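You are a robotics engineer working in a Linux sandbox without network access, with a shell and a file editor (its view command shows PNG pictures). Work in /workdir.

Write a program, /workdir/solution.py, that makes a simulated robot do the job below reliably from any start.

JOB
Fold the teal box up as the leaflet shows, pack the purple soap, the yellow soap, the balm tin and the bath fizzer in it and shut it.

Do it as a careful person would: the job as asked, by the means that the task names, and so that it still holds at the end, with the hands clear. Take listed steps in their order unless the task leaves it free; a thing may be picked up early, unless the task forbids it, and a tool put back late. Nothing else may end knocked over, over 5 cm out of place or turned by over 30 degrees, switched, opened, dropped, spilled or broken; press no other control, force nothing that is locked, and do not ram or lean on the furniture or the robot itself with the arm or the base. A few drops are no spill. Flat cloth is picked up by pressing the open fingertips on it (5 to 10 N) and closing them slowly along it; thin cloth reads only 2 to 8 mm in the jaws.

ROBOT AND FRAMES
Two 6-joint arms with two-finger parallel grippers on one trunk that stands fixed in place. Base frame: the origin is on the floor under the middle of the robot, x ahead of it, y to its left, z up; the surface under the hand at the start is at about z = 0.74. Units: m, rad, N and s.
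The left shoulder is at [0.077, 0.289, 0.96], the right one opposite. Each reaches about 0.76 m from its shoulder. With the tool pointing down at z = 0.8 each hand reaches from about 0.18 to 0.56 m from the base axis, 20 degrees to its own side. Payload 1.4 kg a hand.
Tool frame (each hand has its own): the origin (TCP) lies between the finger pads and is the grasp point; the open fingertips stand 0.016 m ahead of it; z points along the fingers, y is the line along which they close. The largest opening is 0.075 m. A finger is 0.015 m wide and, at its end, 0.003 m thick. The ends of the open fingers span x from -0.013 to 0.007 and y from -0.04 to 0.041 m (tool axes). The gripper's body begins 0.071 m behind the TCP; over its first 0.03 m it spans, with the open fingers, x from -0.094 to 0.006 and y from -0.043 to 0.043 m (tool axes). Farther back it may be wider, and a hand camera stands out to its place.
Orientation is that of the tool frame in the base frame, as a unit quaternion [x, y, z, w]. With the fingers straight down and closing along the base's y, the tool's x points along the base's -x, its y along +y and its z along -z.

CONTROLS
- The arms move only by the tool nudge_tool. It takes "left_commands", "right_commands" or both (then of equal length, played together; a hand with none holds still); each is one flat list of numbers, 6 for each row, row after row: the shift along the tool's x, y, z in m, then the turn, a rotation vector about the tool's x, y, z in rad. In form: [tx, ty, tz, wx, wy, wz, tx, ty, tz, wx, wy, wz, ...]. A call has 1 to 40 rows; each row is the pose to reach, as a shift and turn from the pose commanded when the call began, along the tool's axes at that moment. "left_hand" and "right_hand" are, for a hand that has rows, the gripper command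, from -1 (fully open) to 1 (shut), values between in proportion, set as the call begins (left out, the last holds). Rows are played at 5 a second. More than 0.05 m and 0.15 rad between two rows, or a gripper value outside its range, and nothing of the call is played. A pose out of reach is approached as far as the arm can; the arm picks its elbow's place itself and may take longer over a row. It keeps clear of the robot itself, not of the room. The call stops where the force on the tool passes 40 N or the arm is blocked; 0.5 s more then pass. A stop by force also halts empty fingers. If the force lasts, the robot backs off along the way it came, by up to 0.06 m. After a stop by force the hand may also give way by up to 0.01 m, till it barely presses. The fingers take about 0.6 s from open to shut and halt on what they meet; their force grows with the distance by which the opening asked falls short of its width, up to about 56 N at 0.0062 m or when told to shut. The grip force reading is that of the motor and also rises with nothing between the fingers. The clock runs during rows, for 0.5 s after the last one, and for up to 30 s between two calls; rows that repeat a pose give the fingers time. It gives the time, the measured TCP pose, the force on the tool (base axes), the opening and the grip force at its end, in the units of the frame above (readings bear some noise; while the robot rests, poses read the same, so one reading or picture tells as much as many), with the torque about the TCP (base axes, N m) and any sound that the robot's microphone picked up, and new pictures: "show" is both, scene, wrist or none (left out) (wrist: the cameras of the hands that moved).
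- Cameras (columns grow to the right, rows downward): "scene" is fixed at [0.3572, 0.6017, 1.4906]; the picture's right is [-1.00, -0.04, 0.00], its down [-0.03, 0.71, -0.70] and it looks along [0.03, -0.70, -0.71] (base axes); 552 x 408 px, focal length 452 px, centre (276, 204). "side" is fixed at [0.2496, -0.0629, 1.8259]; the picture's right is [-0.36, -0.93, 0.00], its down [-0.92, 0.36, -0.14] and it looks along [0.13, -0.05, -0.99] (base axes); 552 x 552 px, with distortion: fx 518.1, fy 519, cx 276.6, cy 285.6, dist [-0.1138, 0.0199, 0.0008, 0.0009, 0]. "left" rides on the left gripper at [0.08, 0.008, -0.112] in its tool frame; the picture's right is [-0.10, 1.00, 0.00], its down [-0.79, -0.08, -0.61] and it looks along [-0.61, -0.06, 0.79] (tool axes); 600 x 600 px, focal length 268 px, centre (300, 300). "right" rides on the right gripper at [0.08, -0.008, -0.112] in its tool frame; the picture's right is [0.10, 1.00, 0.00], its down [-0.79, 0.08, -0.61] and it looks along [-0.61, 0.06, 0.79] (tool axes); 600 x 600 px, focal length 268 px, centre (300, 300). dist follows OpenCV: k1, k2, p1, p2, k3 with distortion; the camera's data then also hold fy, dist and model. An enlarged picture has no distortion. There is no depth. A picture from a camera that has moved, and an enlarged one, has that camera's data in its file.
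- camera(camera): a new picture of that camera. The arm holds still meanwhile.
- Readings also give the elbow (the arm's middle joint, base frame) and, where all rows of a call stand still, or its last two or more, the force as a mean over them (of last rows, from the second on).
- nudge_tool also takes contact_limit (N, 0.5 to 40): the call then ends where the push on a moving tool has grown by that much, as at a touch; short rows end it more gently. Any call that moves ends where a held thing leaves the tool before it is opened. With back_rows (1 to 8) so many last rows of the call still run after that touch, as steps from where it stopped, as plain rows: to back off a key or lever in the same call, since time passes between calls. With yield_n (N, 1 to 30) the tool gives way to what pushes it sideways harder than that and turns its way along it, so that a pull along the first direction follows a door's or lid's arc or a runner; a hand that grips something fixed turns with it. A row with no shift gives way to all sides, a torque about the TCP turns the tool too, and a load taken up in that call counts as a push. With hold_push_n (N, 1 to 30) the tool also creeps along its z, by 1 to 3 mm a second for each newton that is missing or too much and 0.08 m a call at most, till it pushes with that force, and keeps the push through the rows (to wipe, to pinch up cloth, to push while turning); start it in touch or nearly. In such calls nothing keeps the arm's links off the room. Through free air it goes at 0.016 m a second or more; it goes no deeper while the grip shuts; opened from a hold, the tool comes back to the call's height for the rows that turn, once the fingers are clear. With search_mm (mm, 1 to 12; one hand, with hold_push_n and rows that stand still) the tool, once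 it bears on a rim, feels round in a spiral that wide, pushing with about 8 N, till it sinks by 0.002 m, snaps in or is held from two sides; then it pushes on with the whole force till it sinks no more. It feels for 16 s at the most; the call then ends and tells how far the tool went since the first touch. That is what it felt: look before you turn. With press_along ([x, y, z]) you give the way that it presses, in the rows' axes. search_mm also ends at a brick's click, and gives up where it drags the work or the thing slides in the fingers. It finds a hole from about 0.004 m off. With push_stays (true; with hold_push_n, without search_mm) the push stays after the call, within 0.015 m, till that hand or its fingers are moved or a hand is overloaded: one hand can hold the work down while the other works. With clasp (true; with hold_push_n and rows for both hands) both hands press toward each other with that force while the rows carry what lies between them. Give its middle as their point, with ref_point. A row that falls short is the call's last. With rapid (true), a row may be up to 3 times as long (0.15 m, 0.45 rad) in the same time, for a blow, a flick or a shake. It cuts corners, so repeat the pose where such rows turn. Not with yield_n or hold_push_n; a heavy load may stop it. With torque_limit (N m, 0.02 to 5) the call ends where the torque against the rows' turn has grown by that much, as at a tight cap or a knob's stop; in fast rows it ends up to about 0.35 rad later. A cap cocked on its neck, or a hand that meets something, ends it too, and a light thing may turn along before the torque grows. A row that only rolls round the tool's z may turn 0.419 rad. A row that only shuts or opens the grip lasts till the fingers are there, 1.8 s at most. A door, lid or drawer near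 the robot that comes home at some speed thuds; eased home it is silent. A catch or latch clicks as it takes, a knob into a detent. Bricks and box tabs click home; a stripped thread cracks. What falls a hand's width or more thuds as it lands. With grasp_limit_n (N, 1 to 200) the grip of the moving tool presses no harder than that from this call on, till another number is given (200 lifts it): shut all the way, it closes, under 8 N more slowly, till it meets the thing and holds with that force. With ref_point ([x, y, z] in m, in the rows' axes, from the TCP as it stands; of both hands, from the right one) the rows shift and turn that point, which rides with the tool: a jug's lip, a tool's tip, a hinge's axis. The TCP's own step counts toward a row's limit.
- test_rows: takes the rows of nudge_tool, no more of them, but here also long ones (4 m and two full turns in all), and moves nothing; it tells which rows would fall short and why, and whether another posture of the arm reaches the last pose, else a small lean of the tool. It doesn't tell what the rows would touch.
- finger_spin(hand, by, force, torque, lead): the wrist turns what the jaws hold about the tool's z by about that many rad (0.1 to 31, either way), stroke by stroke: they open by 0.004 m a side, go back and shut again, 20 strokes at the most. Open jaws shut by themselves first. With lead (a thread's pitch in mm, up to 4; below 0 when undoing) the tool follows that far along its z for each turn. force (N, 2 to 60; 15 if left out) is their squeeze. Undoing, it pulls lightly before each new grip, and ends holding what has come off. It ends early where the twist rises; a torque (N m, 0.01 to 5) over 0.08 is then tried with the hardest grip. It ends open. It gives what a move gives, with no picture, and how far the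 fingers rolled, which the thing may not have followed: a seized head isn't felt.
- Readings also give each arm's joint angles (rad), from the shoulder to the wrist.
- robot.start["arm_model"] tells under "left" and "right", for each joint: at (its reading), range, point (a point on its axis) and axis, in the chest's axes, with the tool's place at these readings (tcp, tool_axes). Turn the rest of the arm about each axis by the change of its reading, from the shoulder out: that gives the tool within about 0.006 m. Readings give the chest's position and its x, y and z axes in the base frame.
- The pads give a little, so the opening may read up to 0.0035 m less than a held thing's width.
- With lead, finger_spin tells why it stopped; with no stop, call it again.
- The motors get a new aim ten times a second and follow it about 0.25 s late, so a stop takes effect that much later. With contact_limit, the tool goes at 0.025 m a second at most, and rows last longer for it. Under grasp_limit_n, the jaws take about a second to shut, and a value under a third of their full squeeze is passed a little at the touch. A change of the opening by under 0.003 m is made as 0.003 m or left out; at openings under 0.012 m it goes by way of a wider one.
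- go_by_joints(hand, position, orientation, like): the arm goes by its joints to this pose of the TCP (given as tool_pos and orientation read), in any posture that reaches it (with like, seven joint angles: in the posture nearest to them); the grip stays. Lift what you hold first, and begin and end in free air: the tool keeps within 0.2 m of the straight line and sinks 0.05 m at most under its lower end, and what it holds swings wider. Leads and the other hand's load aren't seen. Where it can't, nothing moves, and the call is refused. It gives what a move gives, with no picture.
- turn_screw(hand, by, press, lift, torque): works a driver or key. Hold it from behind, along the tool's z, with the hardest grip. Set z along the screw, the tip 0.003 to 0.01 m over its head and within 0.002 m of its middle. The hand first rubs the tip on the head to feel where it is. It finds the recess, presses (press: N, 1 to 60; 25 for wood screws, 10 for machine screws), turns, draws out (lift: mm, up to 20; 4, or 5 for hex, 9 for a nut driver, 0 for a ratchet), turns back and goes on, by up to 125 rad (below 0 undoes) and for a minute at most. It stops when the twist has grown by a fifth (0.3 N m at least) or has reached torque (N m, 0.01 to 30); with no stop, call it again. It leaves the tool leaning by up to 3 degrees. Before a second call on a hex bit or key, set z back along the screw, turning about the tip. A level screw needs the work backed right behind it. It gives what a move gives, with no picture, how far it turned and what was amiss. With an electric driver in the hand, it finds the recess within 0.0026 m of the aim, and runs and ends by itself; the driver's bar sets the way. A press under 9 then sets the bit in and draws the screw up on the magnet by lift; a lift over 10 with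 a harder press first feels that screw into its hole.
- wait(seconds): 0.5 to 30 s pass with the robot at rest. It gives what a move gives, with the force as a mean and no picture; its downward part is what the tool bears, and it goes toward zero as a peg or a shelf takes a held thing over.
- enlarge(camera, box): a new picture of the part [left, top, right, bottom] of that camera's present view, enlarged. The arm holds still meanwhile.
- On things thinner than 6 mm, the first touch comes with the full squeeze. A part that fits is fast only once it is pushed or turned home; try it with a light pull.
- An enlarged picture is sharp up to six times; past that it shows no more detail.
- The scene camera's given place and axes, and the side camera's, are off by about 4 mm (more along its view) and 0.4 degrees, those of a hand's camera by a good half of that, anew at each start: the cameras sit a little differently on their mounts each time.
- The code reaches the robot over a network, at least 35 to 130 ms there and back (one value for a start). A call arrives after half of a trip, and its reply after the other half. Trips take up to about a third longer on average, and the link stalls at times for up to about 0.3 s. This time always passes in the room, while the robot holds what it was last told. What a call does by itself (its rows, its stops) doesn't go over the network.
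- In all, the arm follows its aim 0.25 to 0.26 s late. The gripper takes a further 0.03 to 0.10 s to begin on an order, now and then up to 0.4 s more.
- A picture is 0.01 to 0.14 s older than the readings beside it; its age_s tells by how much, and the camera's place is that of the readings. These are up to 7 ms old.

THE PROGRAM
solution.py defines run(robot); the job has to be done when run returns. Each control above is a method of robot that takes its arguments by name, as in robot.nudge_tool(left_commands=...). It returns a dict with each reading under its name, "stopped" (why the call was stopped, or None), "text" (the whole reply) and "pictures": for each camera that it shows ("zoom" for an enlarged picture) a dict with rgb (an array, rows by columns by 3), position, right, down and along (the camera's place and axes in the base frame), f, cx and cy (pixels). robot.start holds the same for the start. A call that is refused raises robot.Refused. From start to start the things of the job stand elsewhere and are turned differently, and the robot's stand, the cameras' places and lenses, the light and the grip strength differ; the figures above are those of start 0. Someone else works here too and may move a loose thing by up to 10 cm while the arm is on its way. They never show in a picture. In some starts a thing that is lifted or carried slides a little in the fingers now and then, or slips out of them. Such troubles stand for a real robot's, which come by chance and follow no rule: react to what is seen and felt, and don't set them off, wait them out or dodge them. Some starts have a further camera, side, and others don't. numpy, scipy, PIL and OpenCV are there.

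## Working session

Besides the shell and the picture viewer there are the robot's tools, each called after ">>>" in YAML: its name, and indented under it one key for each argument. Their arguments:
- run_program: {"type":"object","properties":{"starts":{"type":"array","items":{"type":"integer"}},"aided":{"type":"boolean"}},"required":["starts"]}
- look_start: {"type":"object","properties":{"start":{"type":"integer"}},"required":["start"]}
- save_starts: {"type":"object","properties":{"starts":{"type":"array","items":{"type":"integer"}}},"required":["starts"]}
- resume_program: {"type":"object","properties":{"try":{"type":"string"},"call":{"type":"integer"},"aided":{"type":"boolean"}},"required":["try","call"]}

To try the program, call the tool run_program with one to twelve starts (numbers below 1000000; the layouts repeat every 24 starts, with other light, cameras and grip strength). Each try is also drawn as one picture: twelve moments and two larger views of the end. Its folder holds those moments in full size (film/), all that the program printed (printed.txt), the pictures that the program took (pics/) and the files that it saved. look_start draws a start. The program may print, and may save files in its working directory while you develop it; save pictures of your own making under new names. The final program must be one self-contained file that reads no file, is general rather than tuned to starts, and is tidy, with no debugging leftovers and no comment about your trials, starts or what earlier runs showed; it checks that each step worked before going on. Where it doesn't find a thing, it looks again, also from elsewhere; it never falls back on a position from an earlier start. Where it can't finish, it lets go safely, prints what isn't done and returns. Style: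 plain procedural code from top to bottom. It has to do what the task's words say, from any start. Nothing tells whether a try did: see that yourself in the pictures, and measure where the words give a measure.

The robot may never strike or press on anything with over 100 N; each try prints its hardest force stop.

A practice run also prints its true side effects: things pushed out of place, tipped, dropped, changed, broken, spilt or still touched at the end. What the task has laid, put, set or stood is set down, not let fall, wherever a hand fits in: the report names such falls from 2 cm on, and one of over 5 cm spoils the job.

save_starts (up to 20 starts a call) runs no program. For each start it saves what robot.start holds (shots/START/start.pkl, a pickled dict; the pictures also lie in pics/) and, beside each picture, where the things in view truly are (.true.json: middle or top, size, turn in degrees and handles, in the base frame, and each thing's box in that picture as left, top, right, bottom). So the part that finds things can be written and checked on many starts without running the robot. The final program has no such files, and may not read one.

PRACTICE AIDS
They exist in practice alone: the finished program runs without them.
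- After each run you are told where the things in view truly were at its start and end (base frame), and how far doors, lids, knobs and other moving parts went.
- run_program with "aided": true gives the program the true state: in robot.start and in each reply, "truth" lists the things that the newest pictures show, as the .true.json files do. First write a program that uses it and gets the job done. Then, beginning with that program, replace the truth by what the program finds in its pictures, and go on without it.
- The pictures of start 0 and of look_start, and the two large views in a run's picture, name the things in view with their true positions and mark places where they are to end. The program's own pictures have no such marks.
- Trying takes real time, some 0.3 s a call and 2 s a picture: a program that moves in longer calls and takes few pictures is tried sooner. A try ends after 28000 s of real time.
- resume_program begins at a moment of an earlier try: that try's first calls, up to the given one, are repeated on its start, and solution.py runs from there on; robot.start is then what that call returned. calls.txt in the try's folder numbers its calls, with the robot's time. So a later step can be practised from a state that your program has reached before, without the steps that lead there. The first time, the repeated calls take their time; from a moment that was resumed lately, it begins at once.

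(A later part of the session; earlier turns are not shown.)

>>> run_program:
  starts: [54,55,56,57,58,59]

```text
start 54: the program ran to its end; ended at 914 s after 541 calls; force stops 0; side effects: none; picture: runs/124_start54/film.png
truly, at the start (base frame, m): teal box middle [0.436, -0.015, 0.741], turned -96.0 degrees; purple soap middle [0.405, 0.209, 0.751], turned -13.0 degrees; teal box inside top [0.438, -0.015, 0.743], turned -96.0 degrees; yellow soap middle [0.422, -0.248, 0.751], turned -63.0 degrees; balm tin middle [0.595, 0.199, 0.75], turned 30.0 degrees; bath fizzer middle [0.31, -0.252, 0.752], turned 74.0 degrees; teal box right front ear middle [0.325, -0.117, 0.741], turned to -0.0 degrees (shut 90.0, open 0.0); teal box wall top middle [0.314, -0.002, 0.741], turned to -0.0 degrees (shut 90.0, open 0.0); teal box front wall middle [0.338, -0.004, 0.741], turned to -0.0 degrees (shut 90.0, open 0.0); teal box inner wall middle [0.289, 0.001, 0.741], turned to 0.0 degrees (shut 90.0, open 0.0); teal box right side middle [0.424, -0.127, 0.741], turned to 0.0 degrees (shut 90.0, open 0.0); teal box right back ear middle [0.521, -0.137, 0.741], turned to 0.0 degrees (shut 90.0, open 0.0); teal box left front ear middle [0.348, 0.108, 0.741], turned to -0.0 degrees (shut 90.0, open 0.0); teal box back wall middle [0.534, -0.025, 0.741], turned to -0.0 degrees (shut 90.0, open 0.0); teal box left side middle [0.448, 0.098, 0.741], turned to 0.0 degrees (shut 90.0, open 0.0); teal box left back ear middle [0.545, 0.087, 0.741], turned to 0.0 degrees (shut 90.0, open 0.0)
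truly, at the end (base frame, m): teal box middle [0.369, -0.081, 0.741], turned -2.0 degrees; purple soap middle [0.333, -0.045, 0.754], turned -3.0 degrees; teal box inside top [0.369, -0.079, 0.743], turned -2.0 degrees; yellow soap middle [0.329, -0.098, 0.754], turned -2.0 degrees; balm tin middle [0.409, -0.044, 0.753], turned 38.0 degrees; bath fizzer middle [0.405, -0.101, 0.755], turned 62.0 degrees; teal box wall top middle [0.366, -0.154, 0.785], turned to 89.4 degrees (shut 90.0, open 0.0); teal box left front ear middle [0.302, -0.152, 0.763], turned to 89.5 degrees (shut 90.0, open 0.0); teal box left lid wing middle [0.286, -0.073, 0.767], turned to 100.7 degrees (shut 90.0, open 0.0); teal box lid middle [0.37, -0.074, 0.784], turned to 93.3 degrees (shut 90.0, open 0.0); teal box lid flap middle [0.367, -0.146, 0.765], turned to 86.2 degrees (shut 90.0, open 0.0); teal box left side middle [0.278, -0.077, 0.763], turned to 89.2 degrees (shut 90.0, open 0.0); teal box inner wall middle [0.367, -0.15, 0.763], turned to 89.7 degrees (shut 90.0, open 0.0); teal box front wall middle [0.366, -0.158, 0.763], turned to 89.3 degrees (shut 90.0, open 0.0); teal box right front ear middle [0.431, -0.157, 0.763], turned to 89.5 degrees (shut 90.0, open 0.0); teal box left back ear middle [0.305, -0.005, 0.763], turned to 89.3 degrees (shut 90.0, open 0.0)
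truly, parts that move: teal box right front ear turns from 90 (shut) to 0 (open) degrees: -0 at the start, -2.4 to 157.9 on the way, 89.5 at the end; teal box wall top turns from 90 (shut) to 0 (open) degrees: -0 at the start, -0 to 98.6 on the way, 89.4 at the end; teal box front wall turns from 90 (shut) to 0 (open) degrees: -0 at the start, -0 to 92.1 on the way, 89.3 at the end; teal box inner wall turns from 90 (shut) to 0 (open) degrees: 0 at the start, 0 to 109.2 on the way, 89.7 at the end; teal box right side turns from 90 (shut) to 0 (open) degrees: 0 at the start, 0 to 135.5 on the way, 89.2 at the end; teal box right back ear turns from 90 (shut) to 0 (open) degrees: 0 at the start, -2.4 to 152.3 on the way, 89.3 at the end; teal box left front ear turns from 90 (shut) to 0 (open) degrees: -0 at the start, -3.5 to 147.6 on the way, 89.5 at the end; teal box back wall turns from 90 (shut) to 0 (open) degrees: -0 at the start, -1.1 to 90.6 on the way, 87.4 at the end
The box is folded, packed and shut.

start 55: the program ran to its end; ended at 900 s after 535 calls; force stops 0; side effects: none; picture: runs/124_start55/film.png
truly, at the start (base frame, m): teal box middle [0.338, -0.02, 0.741], turned -121.0 degrees; purple soap middle [0.295, 0.186, 0.751], turned -87.0 degrees; teal box inside top [0.339, -0.021, 0.743], turned -121.0 degrees; yellow soap middle [0.467, -0.314, 0.751], turned 113.0 degrees; balm tin middle [0.441, 0.221, 0.75], turned -100.0 degrees; bath fizzer middle [0.371, -0.275, 0.752], turned 64.0 degrees; teal box right side middle [0.279, -0.117, 0.741], turned to 0.0 degrees (shut 90.0, open 0.0); teal box right back ear middle [0.363, -0.167, 0.741], turned to 0.0 degrees (shut 90.0, open 0.0); teal box front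 wall middle [0.253, 0.031, 0.741], turned to -0.0 degrees (shut 90.0, open 0.0); teal box wall top middle [0.232, 0.043, 0.741], turned to -0.0 degrees (shut 90.0, open 0.0); teal box inner wall middle [0.211, 0.056, 0.741], turned to 0.0 degrees (shut 90.0, open 0.0); teal box left front ear middle [0.31, 0.128, 0.741], turned to -0.0 degrees (shut 90.0, open 0.0); teal box right front ear middle [0.193, -0.065, 0.741], turned to -0.0 degrees (shut 90.0, open 0.0); teal box left side middle [0.396, 0.077, 0.741], turned to 0.0 degrees (shut 90.0, open 0.0); teal box back wall middle [0.422, -0.071, 0.741], turned to -0.0 degrees (shut 90.0, open 0.0); teal box right lid wing middle [0.451, -0.209, 0.741], turned to 0.0 degrees (shut 90.0, open 0.0)
truly, at the end (base frame, m): teal box middle [0.375, -0.079, 0.741], turned 1.0 degrees; purple soap middle [0.415, -0.041, 0.754], turned 1.0 degrees; teal box inside top [0.375, -0.077, 0.743], turned 1.0 degrees; yellow soap middle [0.333, -0.1, 0.754], turned -179.0 degrees; balm tin middle [0.335, -0.045, 0.753], turned -86.0 degrees; bath fizzer middle [0.408, -0.097, 0.755], turned 59.0 degrees; teal box wall top middle [0.376, -0.152, 0.785], turned to 90.5 degrees (shut 90.0, open 0.0); teal box left front ear middle [0.312, -0.153, 0.763], turned to 89.5 degrees (shut 90.0, open 0.0); teal box left lid wing middle [0.291, -0.076, 0.767], turned to 98.6 degrees (shut 90.0, open 0.0); teal box lid middle [0.375, -0.072, 0.784], turned to 92.9 degrees (shut 90.0, open 0.0); teal box left side middle [0.284, -0.08, 0.763], turned to 89.2 degrees (shut 90.0, open 0.0); teal box lid flap middle [0.376, -0.144, 0.765], turned to 86.8 degrees (shut 90.0, open 0.0); teal box inner wall middle [0.376, -0.148, 0.763], turned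 to 88.5 degrees (shut 90.0, open 0.0); teal box front wall middle [0.377, -0.156, 0.763], turned to 89.3 degrees (shut 90.0, open 0.0); teal box left back ear middle [0.307, -0.006, 0.763], turned to 89.4 degrees (shut 90.0, open 0.0); teal box right front ear middle [0.441, -0.151, 0.763], turned to 89.5 degrees (shut 90.0, open 0.0)
truly, parts that move: teal box right side turns from 90 (shut) to 0 (open) degrees: 0 at the start, 0 to 136.9 on the way, 89.2 at the end; teal box right back ear turns from 90 (shut) to 0 (open) degrees: 0 at the start, -5.2 to 154.5 on the way, 89.4 at the end; teal box front wall turns from 90 (shut) to 0 (open) degrees: -0 at the start, -0 to 90.6 on the way, 89.3 at the end; teal box wall top turns from 90 (shut) to 0 (open) degrees: -0 at the start, -0 to 98.5 on the way, 90.5 at the end; teal box inner wall turns from 90 (shut) to 0 (open) degrees: 0 at the start, 0 to 108.6 on the way, 88.5 at the end; teal box left front ear turns from 90 (shut) to 0 (open) degrees: -0 at the start, -3.6 to 148.4 on the way, 89.5 at the end; teal box right front ear turns from 90 (shut) to 0 (open) degrees: -0 at the start, -5.2 to 155.4 on the way, 89.5 at the end; teal box left side turns from 90 (shut) to 0 (open) degrees: 0 at the start, 0 to 136.1 on the way, 89.2 at the end
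The box is folded, packed and shut.

start 56: the program ran to its end; ended at 919 s after 544 calls; force stops 0; side effects: none; picture: runs/124_start56/film.png
truly, at the start (base frame, m): teal box middle [0.383, 0.05, 0.741], turned -90.0 degrees; purple soap middle [0.28, 0.381, 0.751], turned 131.0 degrees; teal box inside top [0.385, 0.05, 0.743], turned -90.0 degrees; yellow soap middle [0.314, -0.124, 0.751], turned 79.0 degrees; balm tin middle [0.337, 0.262, 0.75], turned 87.0 degrees; bath fizzer middle [0.252, -0.205, 0.752], turned 98.0 degrees; teal box right front ear middle [0.283, -0.063, 0.741], turned to -0.0 degrees (shut 90.0, open 0.0); teal box wall top middle [0.26, 0.05, 0.741], turned to -0.0 degrees (shut 90.0, open 0.0); teal box front wall middle [0.285, 0.05, 0.741], turned to -0.0 degrees (shut 90.0, open 0.0); teal box inner wall middle [0.236, 0.05, 0.741], turned to 0.0 degrees (shut 90.0, open 0.0); teal box right side middle [0.383, -0.063, 0.741], turned to 0.0 degrees (shut 90.0, open 0.0); teal box left front ear middle [0.283, 0.163, 0.741], turned to -0.0 degrees (shut 90.0, open 0.0); teal box left side middle [0.383, 0.163, 0.741], turned to 0.0 degrees (shut 90.0, open 0.0); teal box left back ear middle [0.481, 0.163, 0.741], turned to 0.0 degrees (shut 90.0, open 0.0); teal box right back ear middle [0.481, -0.063, 0.741], turned to 0.0 degrees (shut 90.0, open 0.0); teal box back wall middle [0.482, 0.05, 0.741], turned to -0.0 degrees (shut 90.0, open 0.0)
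truly, at the end (base frame, m): teal box middle [0.375, -0.078, 0.741], turned 0.0 degrees; purple soap middle [0.411, -0.044, 0.754], turned -179.0 degrees; teal box inside top [0.375, -0.077, 0.743], turned 0.0 degrees; yellow soap middle [0.411, -0.096, 0.754], turned 0.0 degrees; bath fizzer middle [0.335, -0.1, 0.755], turned 55.0 degrees; teal box wall top middle [0.375, -0.152, 0.785], turned to 89.7 degrees (shut 90.0, open 0.0); teal box left front ear middle [0.311, -0.152, 0.763], turned to 89.5 degrees (shut 90.0, open 0.0); teal box left lid wing middle [0.29, -0.075, 0.767], turned to 97.8 degrees (shut 90.0, open 0.0); teal box left side middle [0.283, -0.079, 0.763], turned to 89.2 degrees (shut 90.0, open 0.0); teal box lid middle [0.375, -0.072, 0.783], turned to 93.0 degrees (shut 90.0, open 0.0); teal box lid flap middle [0.375, -0.144, 0.764], turned to 86.8 degrees (shut 90.0, open 0.0); teal box inner wall middle [0.375, -0.148, 0.763], turned to 89.4 degrees (shut 90.0, open 0.0); teal box front wall middle [0.375, -0.155, 0.763], turned to 89.3 degrees (shut 90.0, open 0.0); teal box left back ear middle [0.307, -0.005, 0.763], turned to 89.4 degrees (shut 90.0, open 0.0); teal box back wall middle [0.375, -0.001, 0.763], turned to 88.3 degrees (shut 90.0, open 0.0); teal box right lid wing middle [0.46, -0.074, 0.767], turned to 95.4 degrees (shut 90.0, open 0.0)
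truly, parts that move: teal box right front ear turns from 90 (shut) to 0 (open) degrees: -0 at the start, -2.5 to 154.6 on the way, 89.5 at the end; teal box wall top turns from 90 (shut) to 0 (open) degrees: -0 at the start, -0 to 98.6 on the way, 89.7 at the end; teal box front wall turns from 90 (shut) to 0 (open) degrees: -0 at the start, -0 to 91.4 on the way, 89.3 at the end; teal box inner wall turns from 90 (shut) to 0 (open) degrees: 0 at the start, 0 to 110.4 on the way, 89.4 at the end; teal box right side turns from 90 (shut) to 0 (open) degrees: 0 at the start, 0 to 135.6 on the way, 89.2 at the end; teal box left front ear turns from 90 (shut) to 0 (open) degrees: -0 at the start, -3.2 to 146.3 on the way, 89.5 at the end; teal box left side turns from 90 (shut) to 0 (open) degrees: 0 at the start, 0 to 135.9 on the way, 89.2 at the end; teal box left back ear turns from 90 (shut) to 0 (open) degrees: 0 at the start, -3.1 to 147.5 on the way, 89.4 at the end
The box is folded, packed and shut.

start 57: the program ran to its end; ended at 952 s after 550 calls; force stops 0; side effects: none; picture: runs/124_start57/film.png
truly, at the start (base frame, m): teal box middle [0.341, 0.027, 0.741], turned -99.0 degrees; purple soap middle [0.293, 0.328, 0.751], turned -101.0 degrees; teal box inside top [0.343, 0.027, 0.743], turned -99.0 degrees; yellow soap middle [0.368, -0.214, 0.751], turned -84.0 degrees; balm tin middle [0.311, 0.23, 0.75], turned -78.0 degrees; bath fizzer middle [0.491, -0.164, 0.752], turned 17.0 degrees; teal box right side middle [0.323, -0.085, 0.741], turned to 0.0 degrees (shut 90.0, open 0.0); teal box right back ear middle [0.419, -0.1, 0.741], turned to 0.0 degrees (shut 90.0, open 0.0); teal box right front ear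 middle [0.224, -0.068, 0.741], turned to -0.0 degrees (shut 90.0, open 0.0); teal box left side middle [0.36, 0.139, 0.741], turned to 0.0 degrees (shut 90.0, open 0.0); teal box back wall middle [0.438, 0.011, 0.741], turned to -0.0 degrees (shut 90.0, open 0.0); teal box left front ear middle [0.261, 0.155, 0.741], turned to -0.0 degrees (shut 90.0, open 0.0); teal box front wall middle [0.244, 0.043, 0.741], turned to -0.0 degrees (shut 90.0, open 0.0); teal box wall top middle [0.22, 0.047, 0.741], turned to -0.0 degrees (shut 90.0, open 0.0); teal box right lid wing middle [0.516, -0.106, 0.741], turned to 0.0 degrees (shut 90.0, open 0.0); teal box inner wall middle [0.196, 0.051, 0.741], turned to 0.0 degrees (shut 90.0, open 0.0)
truly, at the end (base frame, m): teal box middle [0.381, -0.062, 0.741], turned 2.0 degrees; purple soap middle [0.337, -0.032, 0.754], turned -177.0 degrees; teal box inside top [0.381, -0.061, 0.743], turned 2.0 degrees; yellow soap middle [0.417, -0.083, 0.754], turned -179.0 degrees; balm tin middle [0.415, -0.029, 0.753], turned -59.0 degrees; bath fizzer middle [0.343, -0.086, 0.755], turned -55.0 degrees; teal box wall top middle [0.383, -0.136, 0.785], turned to 90.3 degrees (shut 90.0, open 0.0); teal box left front ear middle [0.319, -0.138, 0.763], turned to 89.5 degrees (shut 90.0, open 0.0); teal box left lid wing middle [0.296, -0.062, 0.768], turned to 99.1 degrees (shut 90.0, open 0.0); teal box lid middle [0.381, -0.056, 0.784], turned to 92.0 degrees (shut 90.0, open 0.0); teal box lid flap middle [0.383, -0.128, 0.766], turned to 87.9 degrees (shut 90.0, open 0.0); teal box inner wall middle [0.383, -0.132, 0.763], turned to 88.7 degrees (shut 90.0, open 0.0); teal box front wall middle [0.383, -0.139, 0.763], turned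 to 89.3 degrees (shut 90.0, open 0.0); teal box left side middle [0.289, -0.065, 0.763], turned to 89.1 degrees (shut 90.0, open 0.0); teal box left back ear middle [0.311, 0.009, 0.763], turned to 89.4 degrees (shut 90.0, open 0.0); teal box right front ear middle [0.448, -0.134, 0.763], turned to 89.5 degrees (shut 90.0, open 0.0)
truly, parts that move: teal box right side turns from 90 (shut) to 0 (open) degrees: 0 at the start, 0 to 135.6 on the way, 89.1 at the end; teal box right back ear turns from 90 (shut) to 0 (open) degrees: 0 at the start, -2.5 to 153.3 on the way, 89.5 at the end; teal box right front ear turns from 90 (shut) to 0 (open) degrees: -0 at the start, -2.5 to 153.5 on the way, 89.5 at the end; teal box left side turns from 90 (shut) to 0 (open) degrees: 0 at the start, 0 to 136 on the way, 89.1 at the end; teal box back wall turns from 90 (shut) to 0 (open) degrees: -0 at the start, -1.1 to 90.6 on the way, 88.8 at the end; teal box left front ear turns from 90 (shut) to 0 (open) degrees: -0 at the start, -3.3 to 150.7 on the way, 89.5 at the end; teal box front wall turns from 90 (shut) to 0 (open) degrees: -0 at the start, -0 to 90.3 on the way, 89.3 at the end; teal box wall top turns from 90 (shut) to 0 (open) degrees: -0 at the start, -0 to 98 on the way, 90.3 at the end
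The box is folded, packed and shut.

start 58: the program ran to its end; ended at 836 s after 502 calls; force stops 0; side effects: none; picture: runs/124_start58/film.png
truly, at the start (base frame, m): teal box middle [0.43, 0.084, 0.741], turned -94.0 degrees; purple soap middle [0.534, 0.324, 0.751], turned -108.0 degrees; teal box inside top [0.431, 0.084, 0.743], turned -94.0 degrees; yellow soap middle [0.508, -0.258, 0.751], turned 133.0 degrees; balm tin middle [0.377, 0.331, 0.75], turned -15.0 degrees; bath fizzer middle [0.49, -0.114, 0.752], turned 73.0 degrees; teal box left front ear middle [0.337, 0.203, 0.741], turned to -0.0 degrees (shut 90.0, open 0.0); teal box left side middle [0.437, 0.197, 0.741], turned to 0.0 degrees (shut 90.0, open 0.0); teal box wall top middle [0.307, 0.092, 0.741], turned to -0.0 degrees (shut 90.0, open 0.0); teal box front wall middle [0.332, 0.091, 0.741], turned to -0.0 degrees (shut 90.0, open 0.0); teal box inner wall middle [0.282, 0.094, 0.741], turned to 0.0 degrees (shut 90.0, open 0.0); teal box left back ear middle [0.535, 0.19, 0.741], turned to 0.0 degrees (shut 90.0, open 0.0); teal box right front ear middle [0.322, -0.022, 0.741], turned to -0.0 degrees (shut 90.0, open 0.0); teal box back wall middle [0.528, 0.077, 0.741], turned to -0.0 degrees (shut 90.0, open 0.0); teal box right side middle [0.422, -0.029, 0.741], turned to 0.0 degrees (shut 90.0, open 0.0); teal box left lid wing middle [0.63, 0.174, 0.741], turned to 0.0 degrees (shut 90.0, open 0.0)
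truly, at the end (base frame, m): teal box middle [0.372, -0.081, 0.741], turned 1.0 degrees; purple soap middle [0.33, -0.047, 0.754], turned 180.0 degrees; teal box inside top [0.372, -0.079, 0.743], turned 1.0 degrees; yellow soap middle [0.408, -0.097, 0.754], turned -179.0 degrees; balm tin middle [0.409, -0.043, 0.753], turned -20.0 degrees; bath fizzer middle [0.33, -0.101, 0.755], turned -21.0 degrees; teal box wall top middle [0.373, -0.154, 0.785], turned to 83.6 degrees (shut 90.0, open 0.0); teal box left front ear middle [0.308, -0.155, 0.763], turned to 89.5 degrees (shut 90.0, open 0.0); teal box left lid wing middle [0.288, -0.08, 0.767], turned to 100.4 degrees (shut 90.0, open 0.0); teal box lid middle [0.372, -0.076, 0.783], turned to 90.9 degrees (shut 90.0, open 0.0); teal box left side middle [0.28, -0.082, 0.763], turned to 89.1 degrees (shut 90.0, open 0.0); teal box lid flap middle [0.372, -0.147, 0.765], turned to 89.3 degrees (shut 90.0, open 0.0); teal box inner wall middle [0.372, -0.151, 0.764], turned to 95.4 degrees (shut 90.0, open 0.0); teal box front wall middle [0.373, -0.158, 0.763], turned to 89.3 degrees (shut 90.0, open 0.0); teal box left back ear middle [0.303, -0.008, 0.763], turned to 89.6 degrees (shut 90.0, open 0.0); teal box right front ear middle [0.437, -0.154, 0.763], turned to 89.5 degrees (shut 90.0, open 0.0)
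truly, parts that move: teal box left front ear turns from 90 (shut) to 0 (open) degrees: -0 at the start, -5 to 146.8 on the way, 89.5 at the end; teal box left side turns from 90 (shut) to 0 (open) degrees: 0 at the start, 0 to 136.8 on the way, 89.1 at the end; teal box wall top turns from 90 (shut) to 0 (open) degrees: -0 at the start, -0 to 99 on the way, 83.6 at the end; teal box front wall turns from 90 (shut) to 0 (open) degrees: -0 at the start, -0 to 92 on the way, 89.3 at the end; teal box inner wall turns from 90 (shut) to 0 (open) degrees: 0 at the start, 0 to 110.2 on the way, 95.4 at the end; teal box left back ear turns from 90 (shut) to 0 (open) degrees: 0 at the start, -5 to 147.9 on the way, 89.6 at the end; teal box right front ear turns from 90 (shut) to 0 (open) degrees: -0 at the start, -2.9 to 156.2 on the way, 89.5 at the end; teal box back wall turns from 90 (shut) to 0 (open) degrees: -0 at the start, -1 to 90.7 on the way, 90.4 at the end
The box is folded, packed and shut.

start 59: the program ran to its end; ended at 984 s after 591 calls; force stops 0; side effects: none; picture: runs/124_start59/film.png
truly, at the start (base frame, m): teal box middle [0.41, 0.029, 0.741], turned -126.0 degrees; purple soap middle [0.366, 0.385, 0.751], turned -16.0 degrees; teal box inside top [0.411, 0.028, 0.743], turned -126.0 degrees; yellow soap middle [0.262, -0.207, 0.751], turned 79.0 degrees; balm tin middle [0.326, 0.269, 0.75], turned -158.0 degrees; bath fizzer middle [0.43, -0.182, 0.752], turned -51.0 degrees; teal box right front ear middle [0.262, -0.003, 0.741], turned to -0.0 degrees (shut 90.0, open 0.0); teal box left front ear middle [0.396, 0.179, 0.741], turned to -0.0 degrees (shut 90.0, open 0.0); teal box right side middle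 [0.343, -0.062, 0.741], turned to 0.0 degrees (shut 90.0, open 0.0); teal box inner wall middle [0.291, 0.116, 0.741], turned to 0.0 degrees (shut 90.0, open 0.0); teal box wall top middle [0.31, 0.102, 0.741], turned to -0.0 degrees (shut 90.0, open 0.0); teal box front wall middle [0.331, 0.087, 0.741], turned to -0.0 degrees (shut 90.0, open 0.0); teal box right back ear middle [0.422, -0.12, 0.741], turned to 0.0 degrees (shut 90.0, open 0.0); teal box left side middle [0.477, 0.12, 0.741], turned to 0.0 degrees (shut 90.0, open 0.0); teal box back wall middle [0.489, -0.029, 0.741], turned to -0.0 degrees (shut 90.0, open 0.0); teal box right lid wing middle [0.506, -0.169, 0.741], turned to 0.0 degrees (shut 90.0, open 0.0)
truly, at the end (base frame, m): teal box middle [0.38, -0.068, 0.741], turned 0.0 degrees; purple soap middle [0.421, -0.031, 0.754], turned 0.0 degrees; teal box inside top [0.38, -0.067, 0.743], turned 0.0 degrees; yellow soap middle [0.342, -0.089, 0.754], turned 0.0 degrees; bath fizzer middle [0.415, -0.086, 0.755], turned -117.0 degrees; teal box wall top middle [0.38, -0.142, 0.785], turned to 88.0 degrees (shut 90.0, open 0.0); teal box left front ear middle [0.316, -0.142, 0.763], turned to 89.5 degrees (shut 90.0, open 0.0); teal box left lid wing middle [0.296, -0.066, 0.767], turned to 101.0 degrees (shut 90.0, open 0.0); teal box lid middle [0.38, -0.063, 0.783], turned to 91.1 degrees (shut 90.0, open 0.0); teal box lid flap middle [0.38, -0.135, 0.765], turned to 89.0 degrees (shut 90.0, open 0.0); teal box left side middle [0.288, -0.069, 0.763], turned to 89.1 degrees (shut 90.0, open 0.0); teal box inner wall middle [0.38, -0.138, 0.764], turned to 91.1 degrees (shut 90.0, open 0.0); teal box front wall middle [0.38, -0.145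, 0.763], turned to 89.3 degrees (shut 90.0, open 0.0); teal box left back ear middle [0.312, 0.005, 0.763], turned to 89.5 degrees (shut 90.0, open 0.0); teal box back wall middle [0.38, 0.008, 0.763], turned to 89.7 degrees (shut 90.0, open 0.0); teal box right lid wing middle [0.465, -0.066, 0.767], turned to 98.2 degrees (shut 90.0, open 0.0)
truly, parts that move: teal box right front ear turns from 90 (shut) to 0 (open) degrees: -0 at the start, -2.6 to 153.8 on the way, 89.5 at the end; teal box left front ear turns from 90 (shut) to 0 (open) degrees: -0 at the start, -5.7 to 145.3 on the way, 89.5 at the end; teal box right side turns from 90 (shut) to 0 (open) degrees: 0 at the start, 0 to 135.6 on the way, 89.1 at the end; teal box inner wall turns from 90 (shut) to 0 (open) degrees: 0 at the start, 0 to 109.9 on the way, 91.1 at the end; teal box wall top turns from 90 (shut) to 0 (open) degrees: -0 at the start, -0 to 98.4 on the way, 88 at the end; teal box front wall turns from 90 (shut) to 0 (open) degrees: -0 at the start, -0 to 92.1 on the way, 89.3 at the end; teal box right back ear turns from 90 (shut) to 0 (open) degrees: 0 at the start, -2.6 to 153.6 on the way, 89.5 at the end; teal box left side turns from 90 (shut) to 0 (open) degrees: 0 at the start, 0 to 137.1 on the way, 89.1 at the end
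The box is folded, packed and shut.
```

View /workdir/runs/124_start56/film.png

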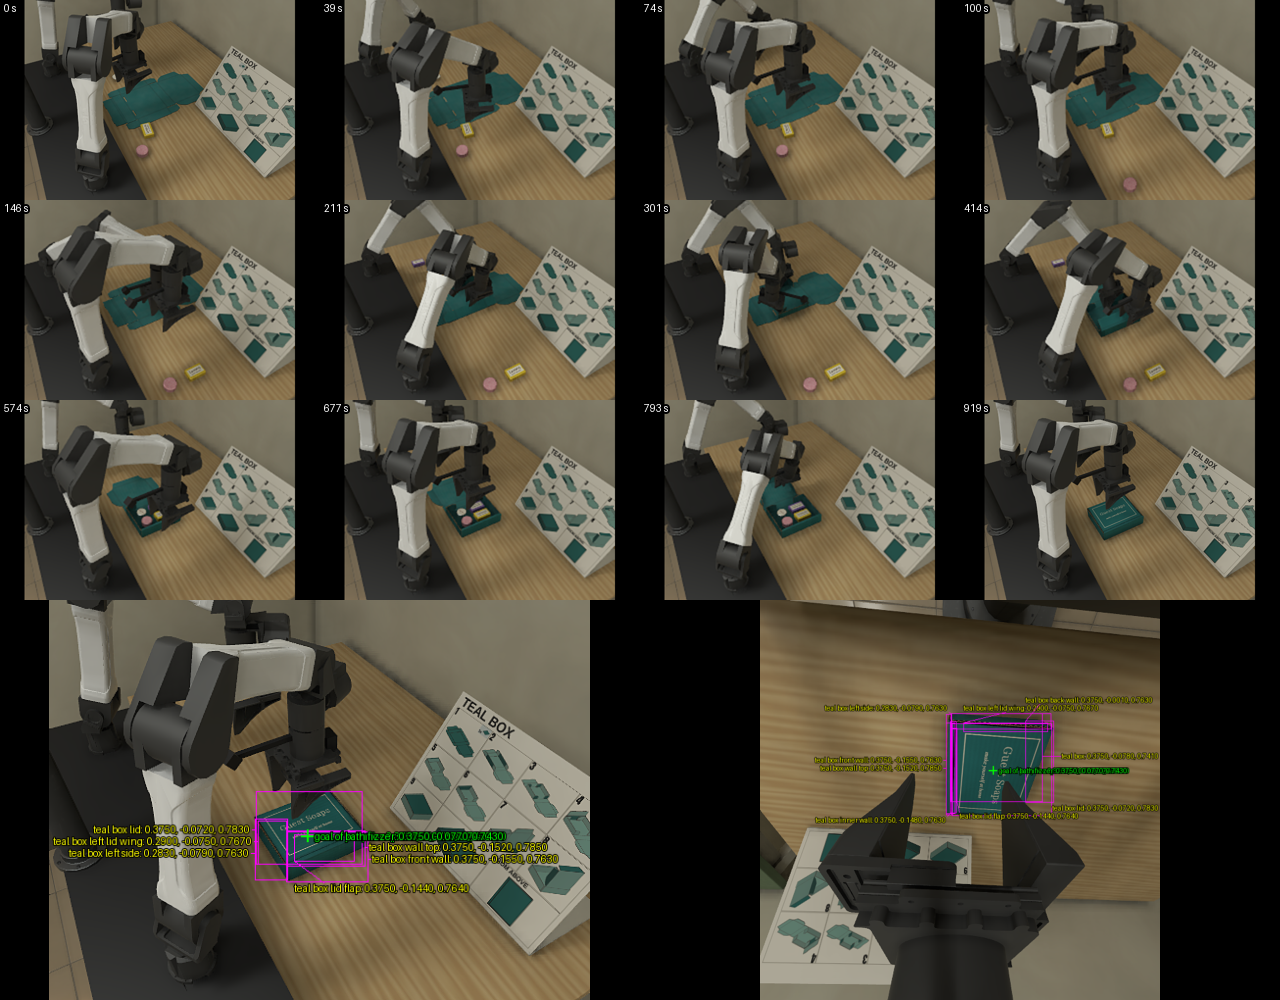

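View /workdir/runs/124_start59/film.png

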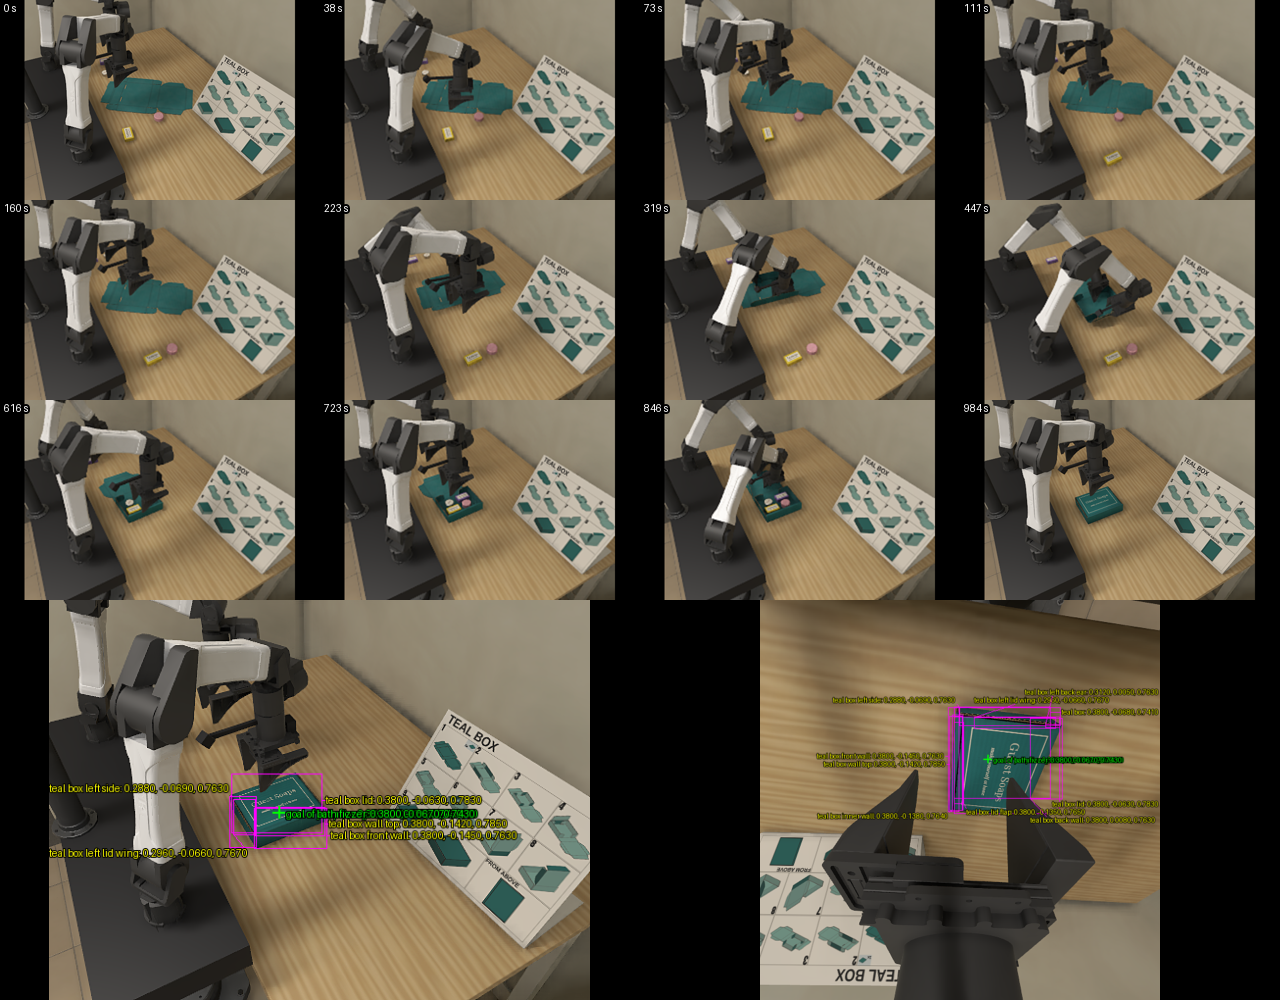

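```bash
cd /workdir && ls runs/124_start56 runs/124_start56/film && ls runs/124_start56/pics | wc -l && cat dev/s.sh && cat dev/sheet.py
```

```text
runs/124_start56:
calls.txt
film
film.png
pics
printed.txt
solution.py

runs/124_start56/film:
00_0s.png
01_39s.png
02_74s.png
03_100s.png
04_146s.png
05_211s.png
06_301s.png
07_414s.png
08_574s.png
09_677s.png
10_793s.png
11_919s.png
278
#!/bin/bash
# contact sheet of the last run's snaps: s.sh cols size [glob]
n=$(ls -d /workdir/runs/* | tail -1 | xargs basename | cut -d_ -f1)
python3 /workdir/dev/sheet.py /tmp/s.png $1 $2 1.4 /workdir/runs/${n}_*/snap${3:-*}.png
import sys,cv2,numpy as np
# sheet.py out cols size gain files...
out,cols,size,gain=sys.argv[1],int(sys.argv[2]),int(sys.argv[3]),float(sys.argv[4]); fs=sys.argv[5:]
ims=[]
for f in fs:
    im=cv2.imread(f); h,w=im.shape[:2]; im=cv2.resize(im,(size,int(size*h/w)),interpolation=cv2.INTER_AREA)
    im=(255*(im/255.)**(1/gain)).astype(np.uint8)
    cv2.putText(im,f.split('/')[-1][:-4],(4,14),0,0.5,(0,255,255),1); ims.append(im)
H=max(i.shape[0] for i in ims); rows=(len(ims)+cols-1)//cols
W=np.zeros((rows*H,cols*size,3),np.uint8)
for i,im in enumerate(ims): W[i//cols*H:i//cols*H+im.shape[0],i%cols*size:(i%cols+1)*size]=im
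cv2.imwrite(out,W)
```

>>> run_program:
  starts: [12,13,14,15,16,17,18,19,20,21,22,23]

```text
start 12: the program ran to its end; ended at 131 s after 121 calls; force stops 0; side effects: none; picture: runs/125_start12/film.png
truly, at the start (base frame, m): teal box middle [0.4, -0.106, 0.741], turned -92.0 degrees; purple soap middle [0.371, 0.138, 0.751], turned -145.0 degrees; teal box inside top [0.401, -0.106, 0.743], turned -92.0 degrees; yellow soap middle [0.506, -0.304, 0.751], turned 7.0 degrees; balm tin middle [0.455, 0.1, 0.75], turned 163.0 degrees; bath fizzer middle [0.246, -0.308, 0.752], turned 136.0 degrees; teal box left front ear middle [0.303, 0.011, 0.741], turned to -0.0 degrees (shut 90.0, open 0.0); teal box right front ear middle [0.296, -0.215, 0.741], turned to -0.0 degrees (shut 90.0, open 0.0); teal box right side middle [0.396, -0.219, 0.741], turned to 0.0 degrees (shut 90.0, open 0.0); teal box left side middle [0.403, 0.008, 0.741], turned to 0.0 degrees (shut 90.0, open 0.0); teal box wall top middle [0.277, -0.102, 0.741], turned to -0.0 degrees (shut 90.0, open 0.0); teal box inner wall middle [0.252, -0.101, 0.741], turned to 0.0 degrees (shut 90.0, open 0.0); teal box front wall middle [0.301, -0.102, 0.741], turned to -0.0 degrees (shut 90.0, open 0.0); teal box right back ear middle [0.494, -0.221, 0.741], turned to 0.0 degrees (shut 90.0, open 0.0); teal box left back ear middle [0.501, 0.004, 0.741], turned to 0.0 degrees (shut 90.0, open 0.0); teal box back wall middle [0.498, -0.109, 0.741], turned to -0.0 degrees (shut 90.0, open 0.0)
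truly, at the end (base frame, m): teal box middle [0.4, -0.106, 0.741], turned -92.0 degrees; purple soap middle [0.371, 0.138, 0.751], turned -145.0 degrees; teal box inside top [0.401, -0.106, 0.743], turned -92.0 degrees; yellow soap middle [0.506, -0.304, 0.751], turned 7.0 degrees; balm tin middle [0.455, 0.1, 0.75], turned 163.0 degrees; bath fizzer middle [0.293, -0.37, 0.752], turned -179.0 degrees; teal box front wall middle [0.301, -0.102, 0.741], turned to -0.0 degrees (shut 90.0, open 0.0); teal box wall top middle [0.277, -0.102, 0.741], turned to -0.0 degrees (shut 90.0, open 0.0); teal box inner wall middle [0.252, -0.101, 0.741], turned to 0.0 degrees (shut 90.0, open 0.0); teal box right front ear middle [0.296, -0.215, 0.741], turned to -0.0 degrees (shut 90.0, open 0.0); teal box right side middle [0.396, -0.219, 0.741], turned to 0.0 degrees (shut 90.0, open 0.0); teal box left front ear middle [0.303, 0.011, 0.741], turned to -0.0 degrees (shut 90.0, open 0.0); teal box left side middle [0.403, 0.008, 0.741], turned to 0.0 degrees (shut 90.0, open 0.0); teal box back wall middle [0.498, -0.109, 0.741], turned to -0.0 degrees (shut 90.0, open 0.0); teal box right back ear middle [0.494, -0.221, 0.741], turned to 0.0 degrees (shut 90.0, open 0.0); teal box left back ear middle [0.501, 0.004, 0.741], turned to 0.0 degrees (shut 90.0, open 0.0)
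truly, parts that move: teal box left front ear turns from 90 (shut) to 0 (open) degrees: -0 at the start, -0 to -0 on the way, -0 at the end; teal box right front ear turns from 90 (shut) to 0 (open) degrees: -0 at the start, -0 to -0 on the way, -0 at the end; teal box right side turns from 90 (shut) to 0 (open) degrees: 0 at the start, 0 to 0 on the way, 0 at the end; teal box left side turns from 90 (shut) to 0 (open) degrees: 0 at the start, 0 to 0 on the way, 0 at the end; teal box wall top turns from 90 (shut) to 0 (open) degrees: -0 at the start, -0 to -0 on the way, -0 at the end; teal box inner wall turns from 90 (shut) to 0 (open) degrees: 0 at the start, 0 to 0 on the way, 0 at the end; teal box front wall turns from 90 (shut) to 0 (open) degrees: -0 at the start, -0 to -0 on the way, -0 at the end; teal box right back ear turns from 90 (shut) to 0 (open) degrees: 0 at the start, 0 to 0 on the way, 0 at the end
Stopped because the yellow soap has been moved. Not done: making room, folding the box up, packing the things, shutting the box.

start 13: the program ran to its end; ended at 180 s after 144 calls; force stops 0; side effects: none; picture: runs/125_start13/film.png
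truly, at the start (base frame, m): teal box middle [0.436, -0.09, 0.741], turned -87.0 degrees; purple soap middle [0.436, 0.165, 0.751], turned -26.0 degrees; teal box inside top [0.438, -0.09, 0.743], turned -87.0 degrees; yellow soap middle [0.437, -0.319, 0.751], turned 88.0 degrees; balm tin middle [0.674, 0.156, 0.75], turned 65.0 degrees; bath fizzer middle [0.377, -0.403, 0.752], turned -91.0 degrees; teal box right front ear middle [0.341, -0.208, 0.741], turned to -0.0 degrees (shut 90.0, open 0.0); teal box left front ear middle [0.33, 0.018, 0.741], turned to -0.0 degrees (shut 90.0, open 0.0); teal box right side middle [0.441, -0.204, 0.741], turned to 0.0 degrees (shut 90.0, open 0.0); teal box front wall middle [0.338, -0.095, 0.741], turned to -0.0 degrees (shut 90.0, open 0.0); teal box wall top middle [0.313, -0.096, 0.741], turned to -0.0 degrees (shut 90.0, open 0.0); teal box inner wall middle [0.288, -0.097, 0.741], turned to 0.0 degrees (shut 90.0, open 0.0); teal box left side middle [0.431, 0.023, 0.741], turned to 0.0 degrees (shut 90.0, open 0.0); teal box right back ear middle [0.539, -0.199, 0.741], turned to 0.0 degrees (shut 90.0, open 0.0); teal box back wall middle [0.534, -0.086, 0.741], turned to -0.0 degrees (shut 90.0, open 0.0); teal box left back ear middle [0.528, 0.027, 0.741], turned to 0.0 degrees (shut 90.0, open 0.0)
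truly, at the end (base frame, m): teal box middle [0.436, -0.09, 0.741], turned -87.0 degrees; purple soap middle [0.3, 0.436, 0.751], turned -1.0 degrees; teal box inside top [0.438, -0.09, 0.743], turned -87.0 degrees; yellow soap middle [0.278, -0.371, 0.751], turned 180.0 degrees; balm tin middle [0.674, 0.156, 0.75], turned 65.0 degrees; bath fizzer middle [0.377, -0.403, 0.752], turned -91.0 degrees; teal box inner wall middle [0.288, -0.097, 0.741], turned to 0.0 degrees (shut 90.0, open 0.0); teal box wall top middle [0.313, -0.096, 0.741], turned to -0.0 degrees (shut 90.0, open 0.0); teal box front wall middle [0.338, -0.095, 0.741], turned to -0.0 degrees (shut 90.0, open 0.0); teal box right front ear middle [0.341, -0.208, 0.741], turned to -0.0 degrees (shut 90.0, open 0.0); teal box left front ear middle [0.33, 0.018, 0.741], turned to -0.0 degrees (shut 90.0, open 0.0); teal box right side middle [0.441, -0.204, 0.741], turned to 0.0 degrees (shut 90.0, open 0.0); teal box left side middle [0.431, 0.023, 0.741], turned to 0.0 degrees (shut 90.0, open 0.0); teal box back wall middle [0.534, -0.086, 0.741], turned to -0.0 degrees (shut 90.0, open 0.0); teal box right back ear middle [0.539, -0.199, 0.741], turned to 0.0 degrees (shut 90.0, open 0.0); teal box left back ear middle [0.528, 0.027, 0.741], turned to 0.0 degrees (shut 90.0, open 0.0)
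truly, parts that move: teal box right front ear turns from 90 (shut) to 0 (open) degrees: -0 at the start, -0 to -0 on the way, -0 at the end; teal box left front ear turns from 90 (shut) to 0 (open) degrees: -0 at the start, -0 to -0 on the way, -0 at the end; teal box right side turns from 90 (shut) to 0 (open) degrees: 0 at the start, 0 to 0 on the way, 0 at the end; teal box front wall turns from 90 (shut) to 0 (open) degrees: -0 at the start, -0 to -0 on the way, -0 at the end; teal box wall top turns from 90 (shut) to 0 (open) degrees: -0 at the start, -0 to -0 on the way, -0 at the end; teal box inner wall turns from 90 (shut) to 0 (open) degrees: 0 at the start, 0 to 0 on the way, 0 at the end; teal box left side turns from 90 (shut) to 0 (open) degrees: 0 at the start, 0 to 0 on the way, 0 at the end; teal box right back ear turns from 90 (shut) to 0 (open) degrees: 0 at the start, 0 to 0 on the way, 0 at the end
Stopped because the balm tin has been moved. Not done: making room, folding the box up, packing the things, shutting the box.

start 14: the program ran to its end; ended at 111 s after 112 calls; force stops 0; side effects: none; picture: runs/125_start14/film.png
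truly, at the start (base frame, m): teal box middle [0.529, 0.013, 0.741], turned 72.0 degrees; purple soap middle [0.451, 0.296, 0.751], turned -144.0 degrees; teal box inside top [0.527, 0.014, 0.743], turned 72.0 degrees; yellow soap middle [0.291, -0.194, 0.751], turned 176.0 degrees; balm tin middle [0.581, 0.203, 0.75], turned -158.0 degrees; bath fizzer middle [0.497, -0.196, 0.752], turned 80.0 degrees; teal box left back ear middle [0.401, -0.063, 0.741], turned to 0.0 degrees (shut 90.0, open 0.0); teal box lid flap middle [0.263, 0.101, 0.741], turned to 0.0 degrees (shut 90.0, open 0.0); teal box lid middle [0.348, 0.074, 0.741], turned to 0.0 degrees (shut 90.0, open 0.0); teal box left lid wing middle [0.312, -0.024, 0.741], turned to 0.0 degrees (shut 90.0, open 0.0); teal box left side middle [0.493, -0.094, 0.741], turned to 0.0 degrees (shut 90.0, open 0.0); teal box right lid wing middle [0.377, 0.173, 0.741], turned to 0.0 degrees (shut 90.0, open 0.0); teal box back wall middle [0.436, 0.044, 0.741], turned to -0.0 degrees (shut 90.0, open 0.0); teal box right back ear middle [0.472, 0.151, 0.741], turned to 0.0 degrees (shut 90.0, open 0.0); teal box left front ear middle [0.589, -0.126, 0.741], turned to -0.0 degrees (shut 90.0, open 0.0); teal box right side middle [0.565, 0.121, 0.741], turned to 0.0 degrees (shut 90.0, open 0.0)
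truly, at the end (base frame, m): teal box middle [0.529, 0.013, 0.741], turned 72.0 degrees; purple soap middle [0.451, 0.296, 0.751], turned -144.0 degrees; teal box inside top [0.527, 0.014, 0.743], turned 72.0 degrees; yellow soap middle [0.291, -0.194, 0.751], turned 176.0 degrees; balm tin middle [0.581, 0.203, 0.75], turned -158.0 degrees; bath fizzer middle [0.497, -0.196, 0.752], turned 80.0 degrees; teal box lid flap middle [0.263, 0.101, 0.741], turned to 0.0 degrees (shut 90.0, open 0.0); teal box lid middle [0.348, 0.074, 0.741], turned to 0.0 degrees (shut 90.0, open 0.0); teal box right lid wing middle [0.377, 0.173, 0.741], turned to 0.0 degrees (shut 90.0, open 0.0); teal box left lid wing middle [0.312, -0.024, 0.741], turned to 0.0 degrees (shut 90.0, open 0.0); teal box left back ear middle [0.401, -0.063, 0.741], turned to 0.0 degrees (shut 90.0, open 0.0); teal box back wall middle [0.436, 0.044, 0.741], turned to -0.0 degrees (shut 90.0, open 0.0); teal box right back ear middle [0.472, 0.151, 0.741], turned to 0.0 degrees (shut 90.0, open 0.0); teal box left side middle [0.493, -0.094, 0.741], turned to 0.0 degrees (shut 90.0, open 0.0); teal box right side middle [0.565, 0.121, 0.741], turned to 0.0 degrees (shut 90.0, open 0.0); teal box left front ear middle [0.589, -0.126, 0.741], turned to -0.0 degrees (shut 90.0, open 0.0)
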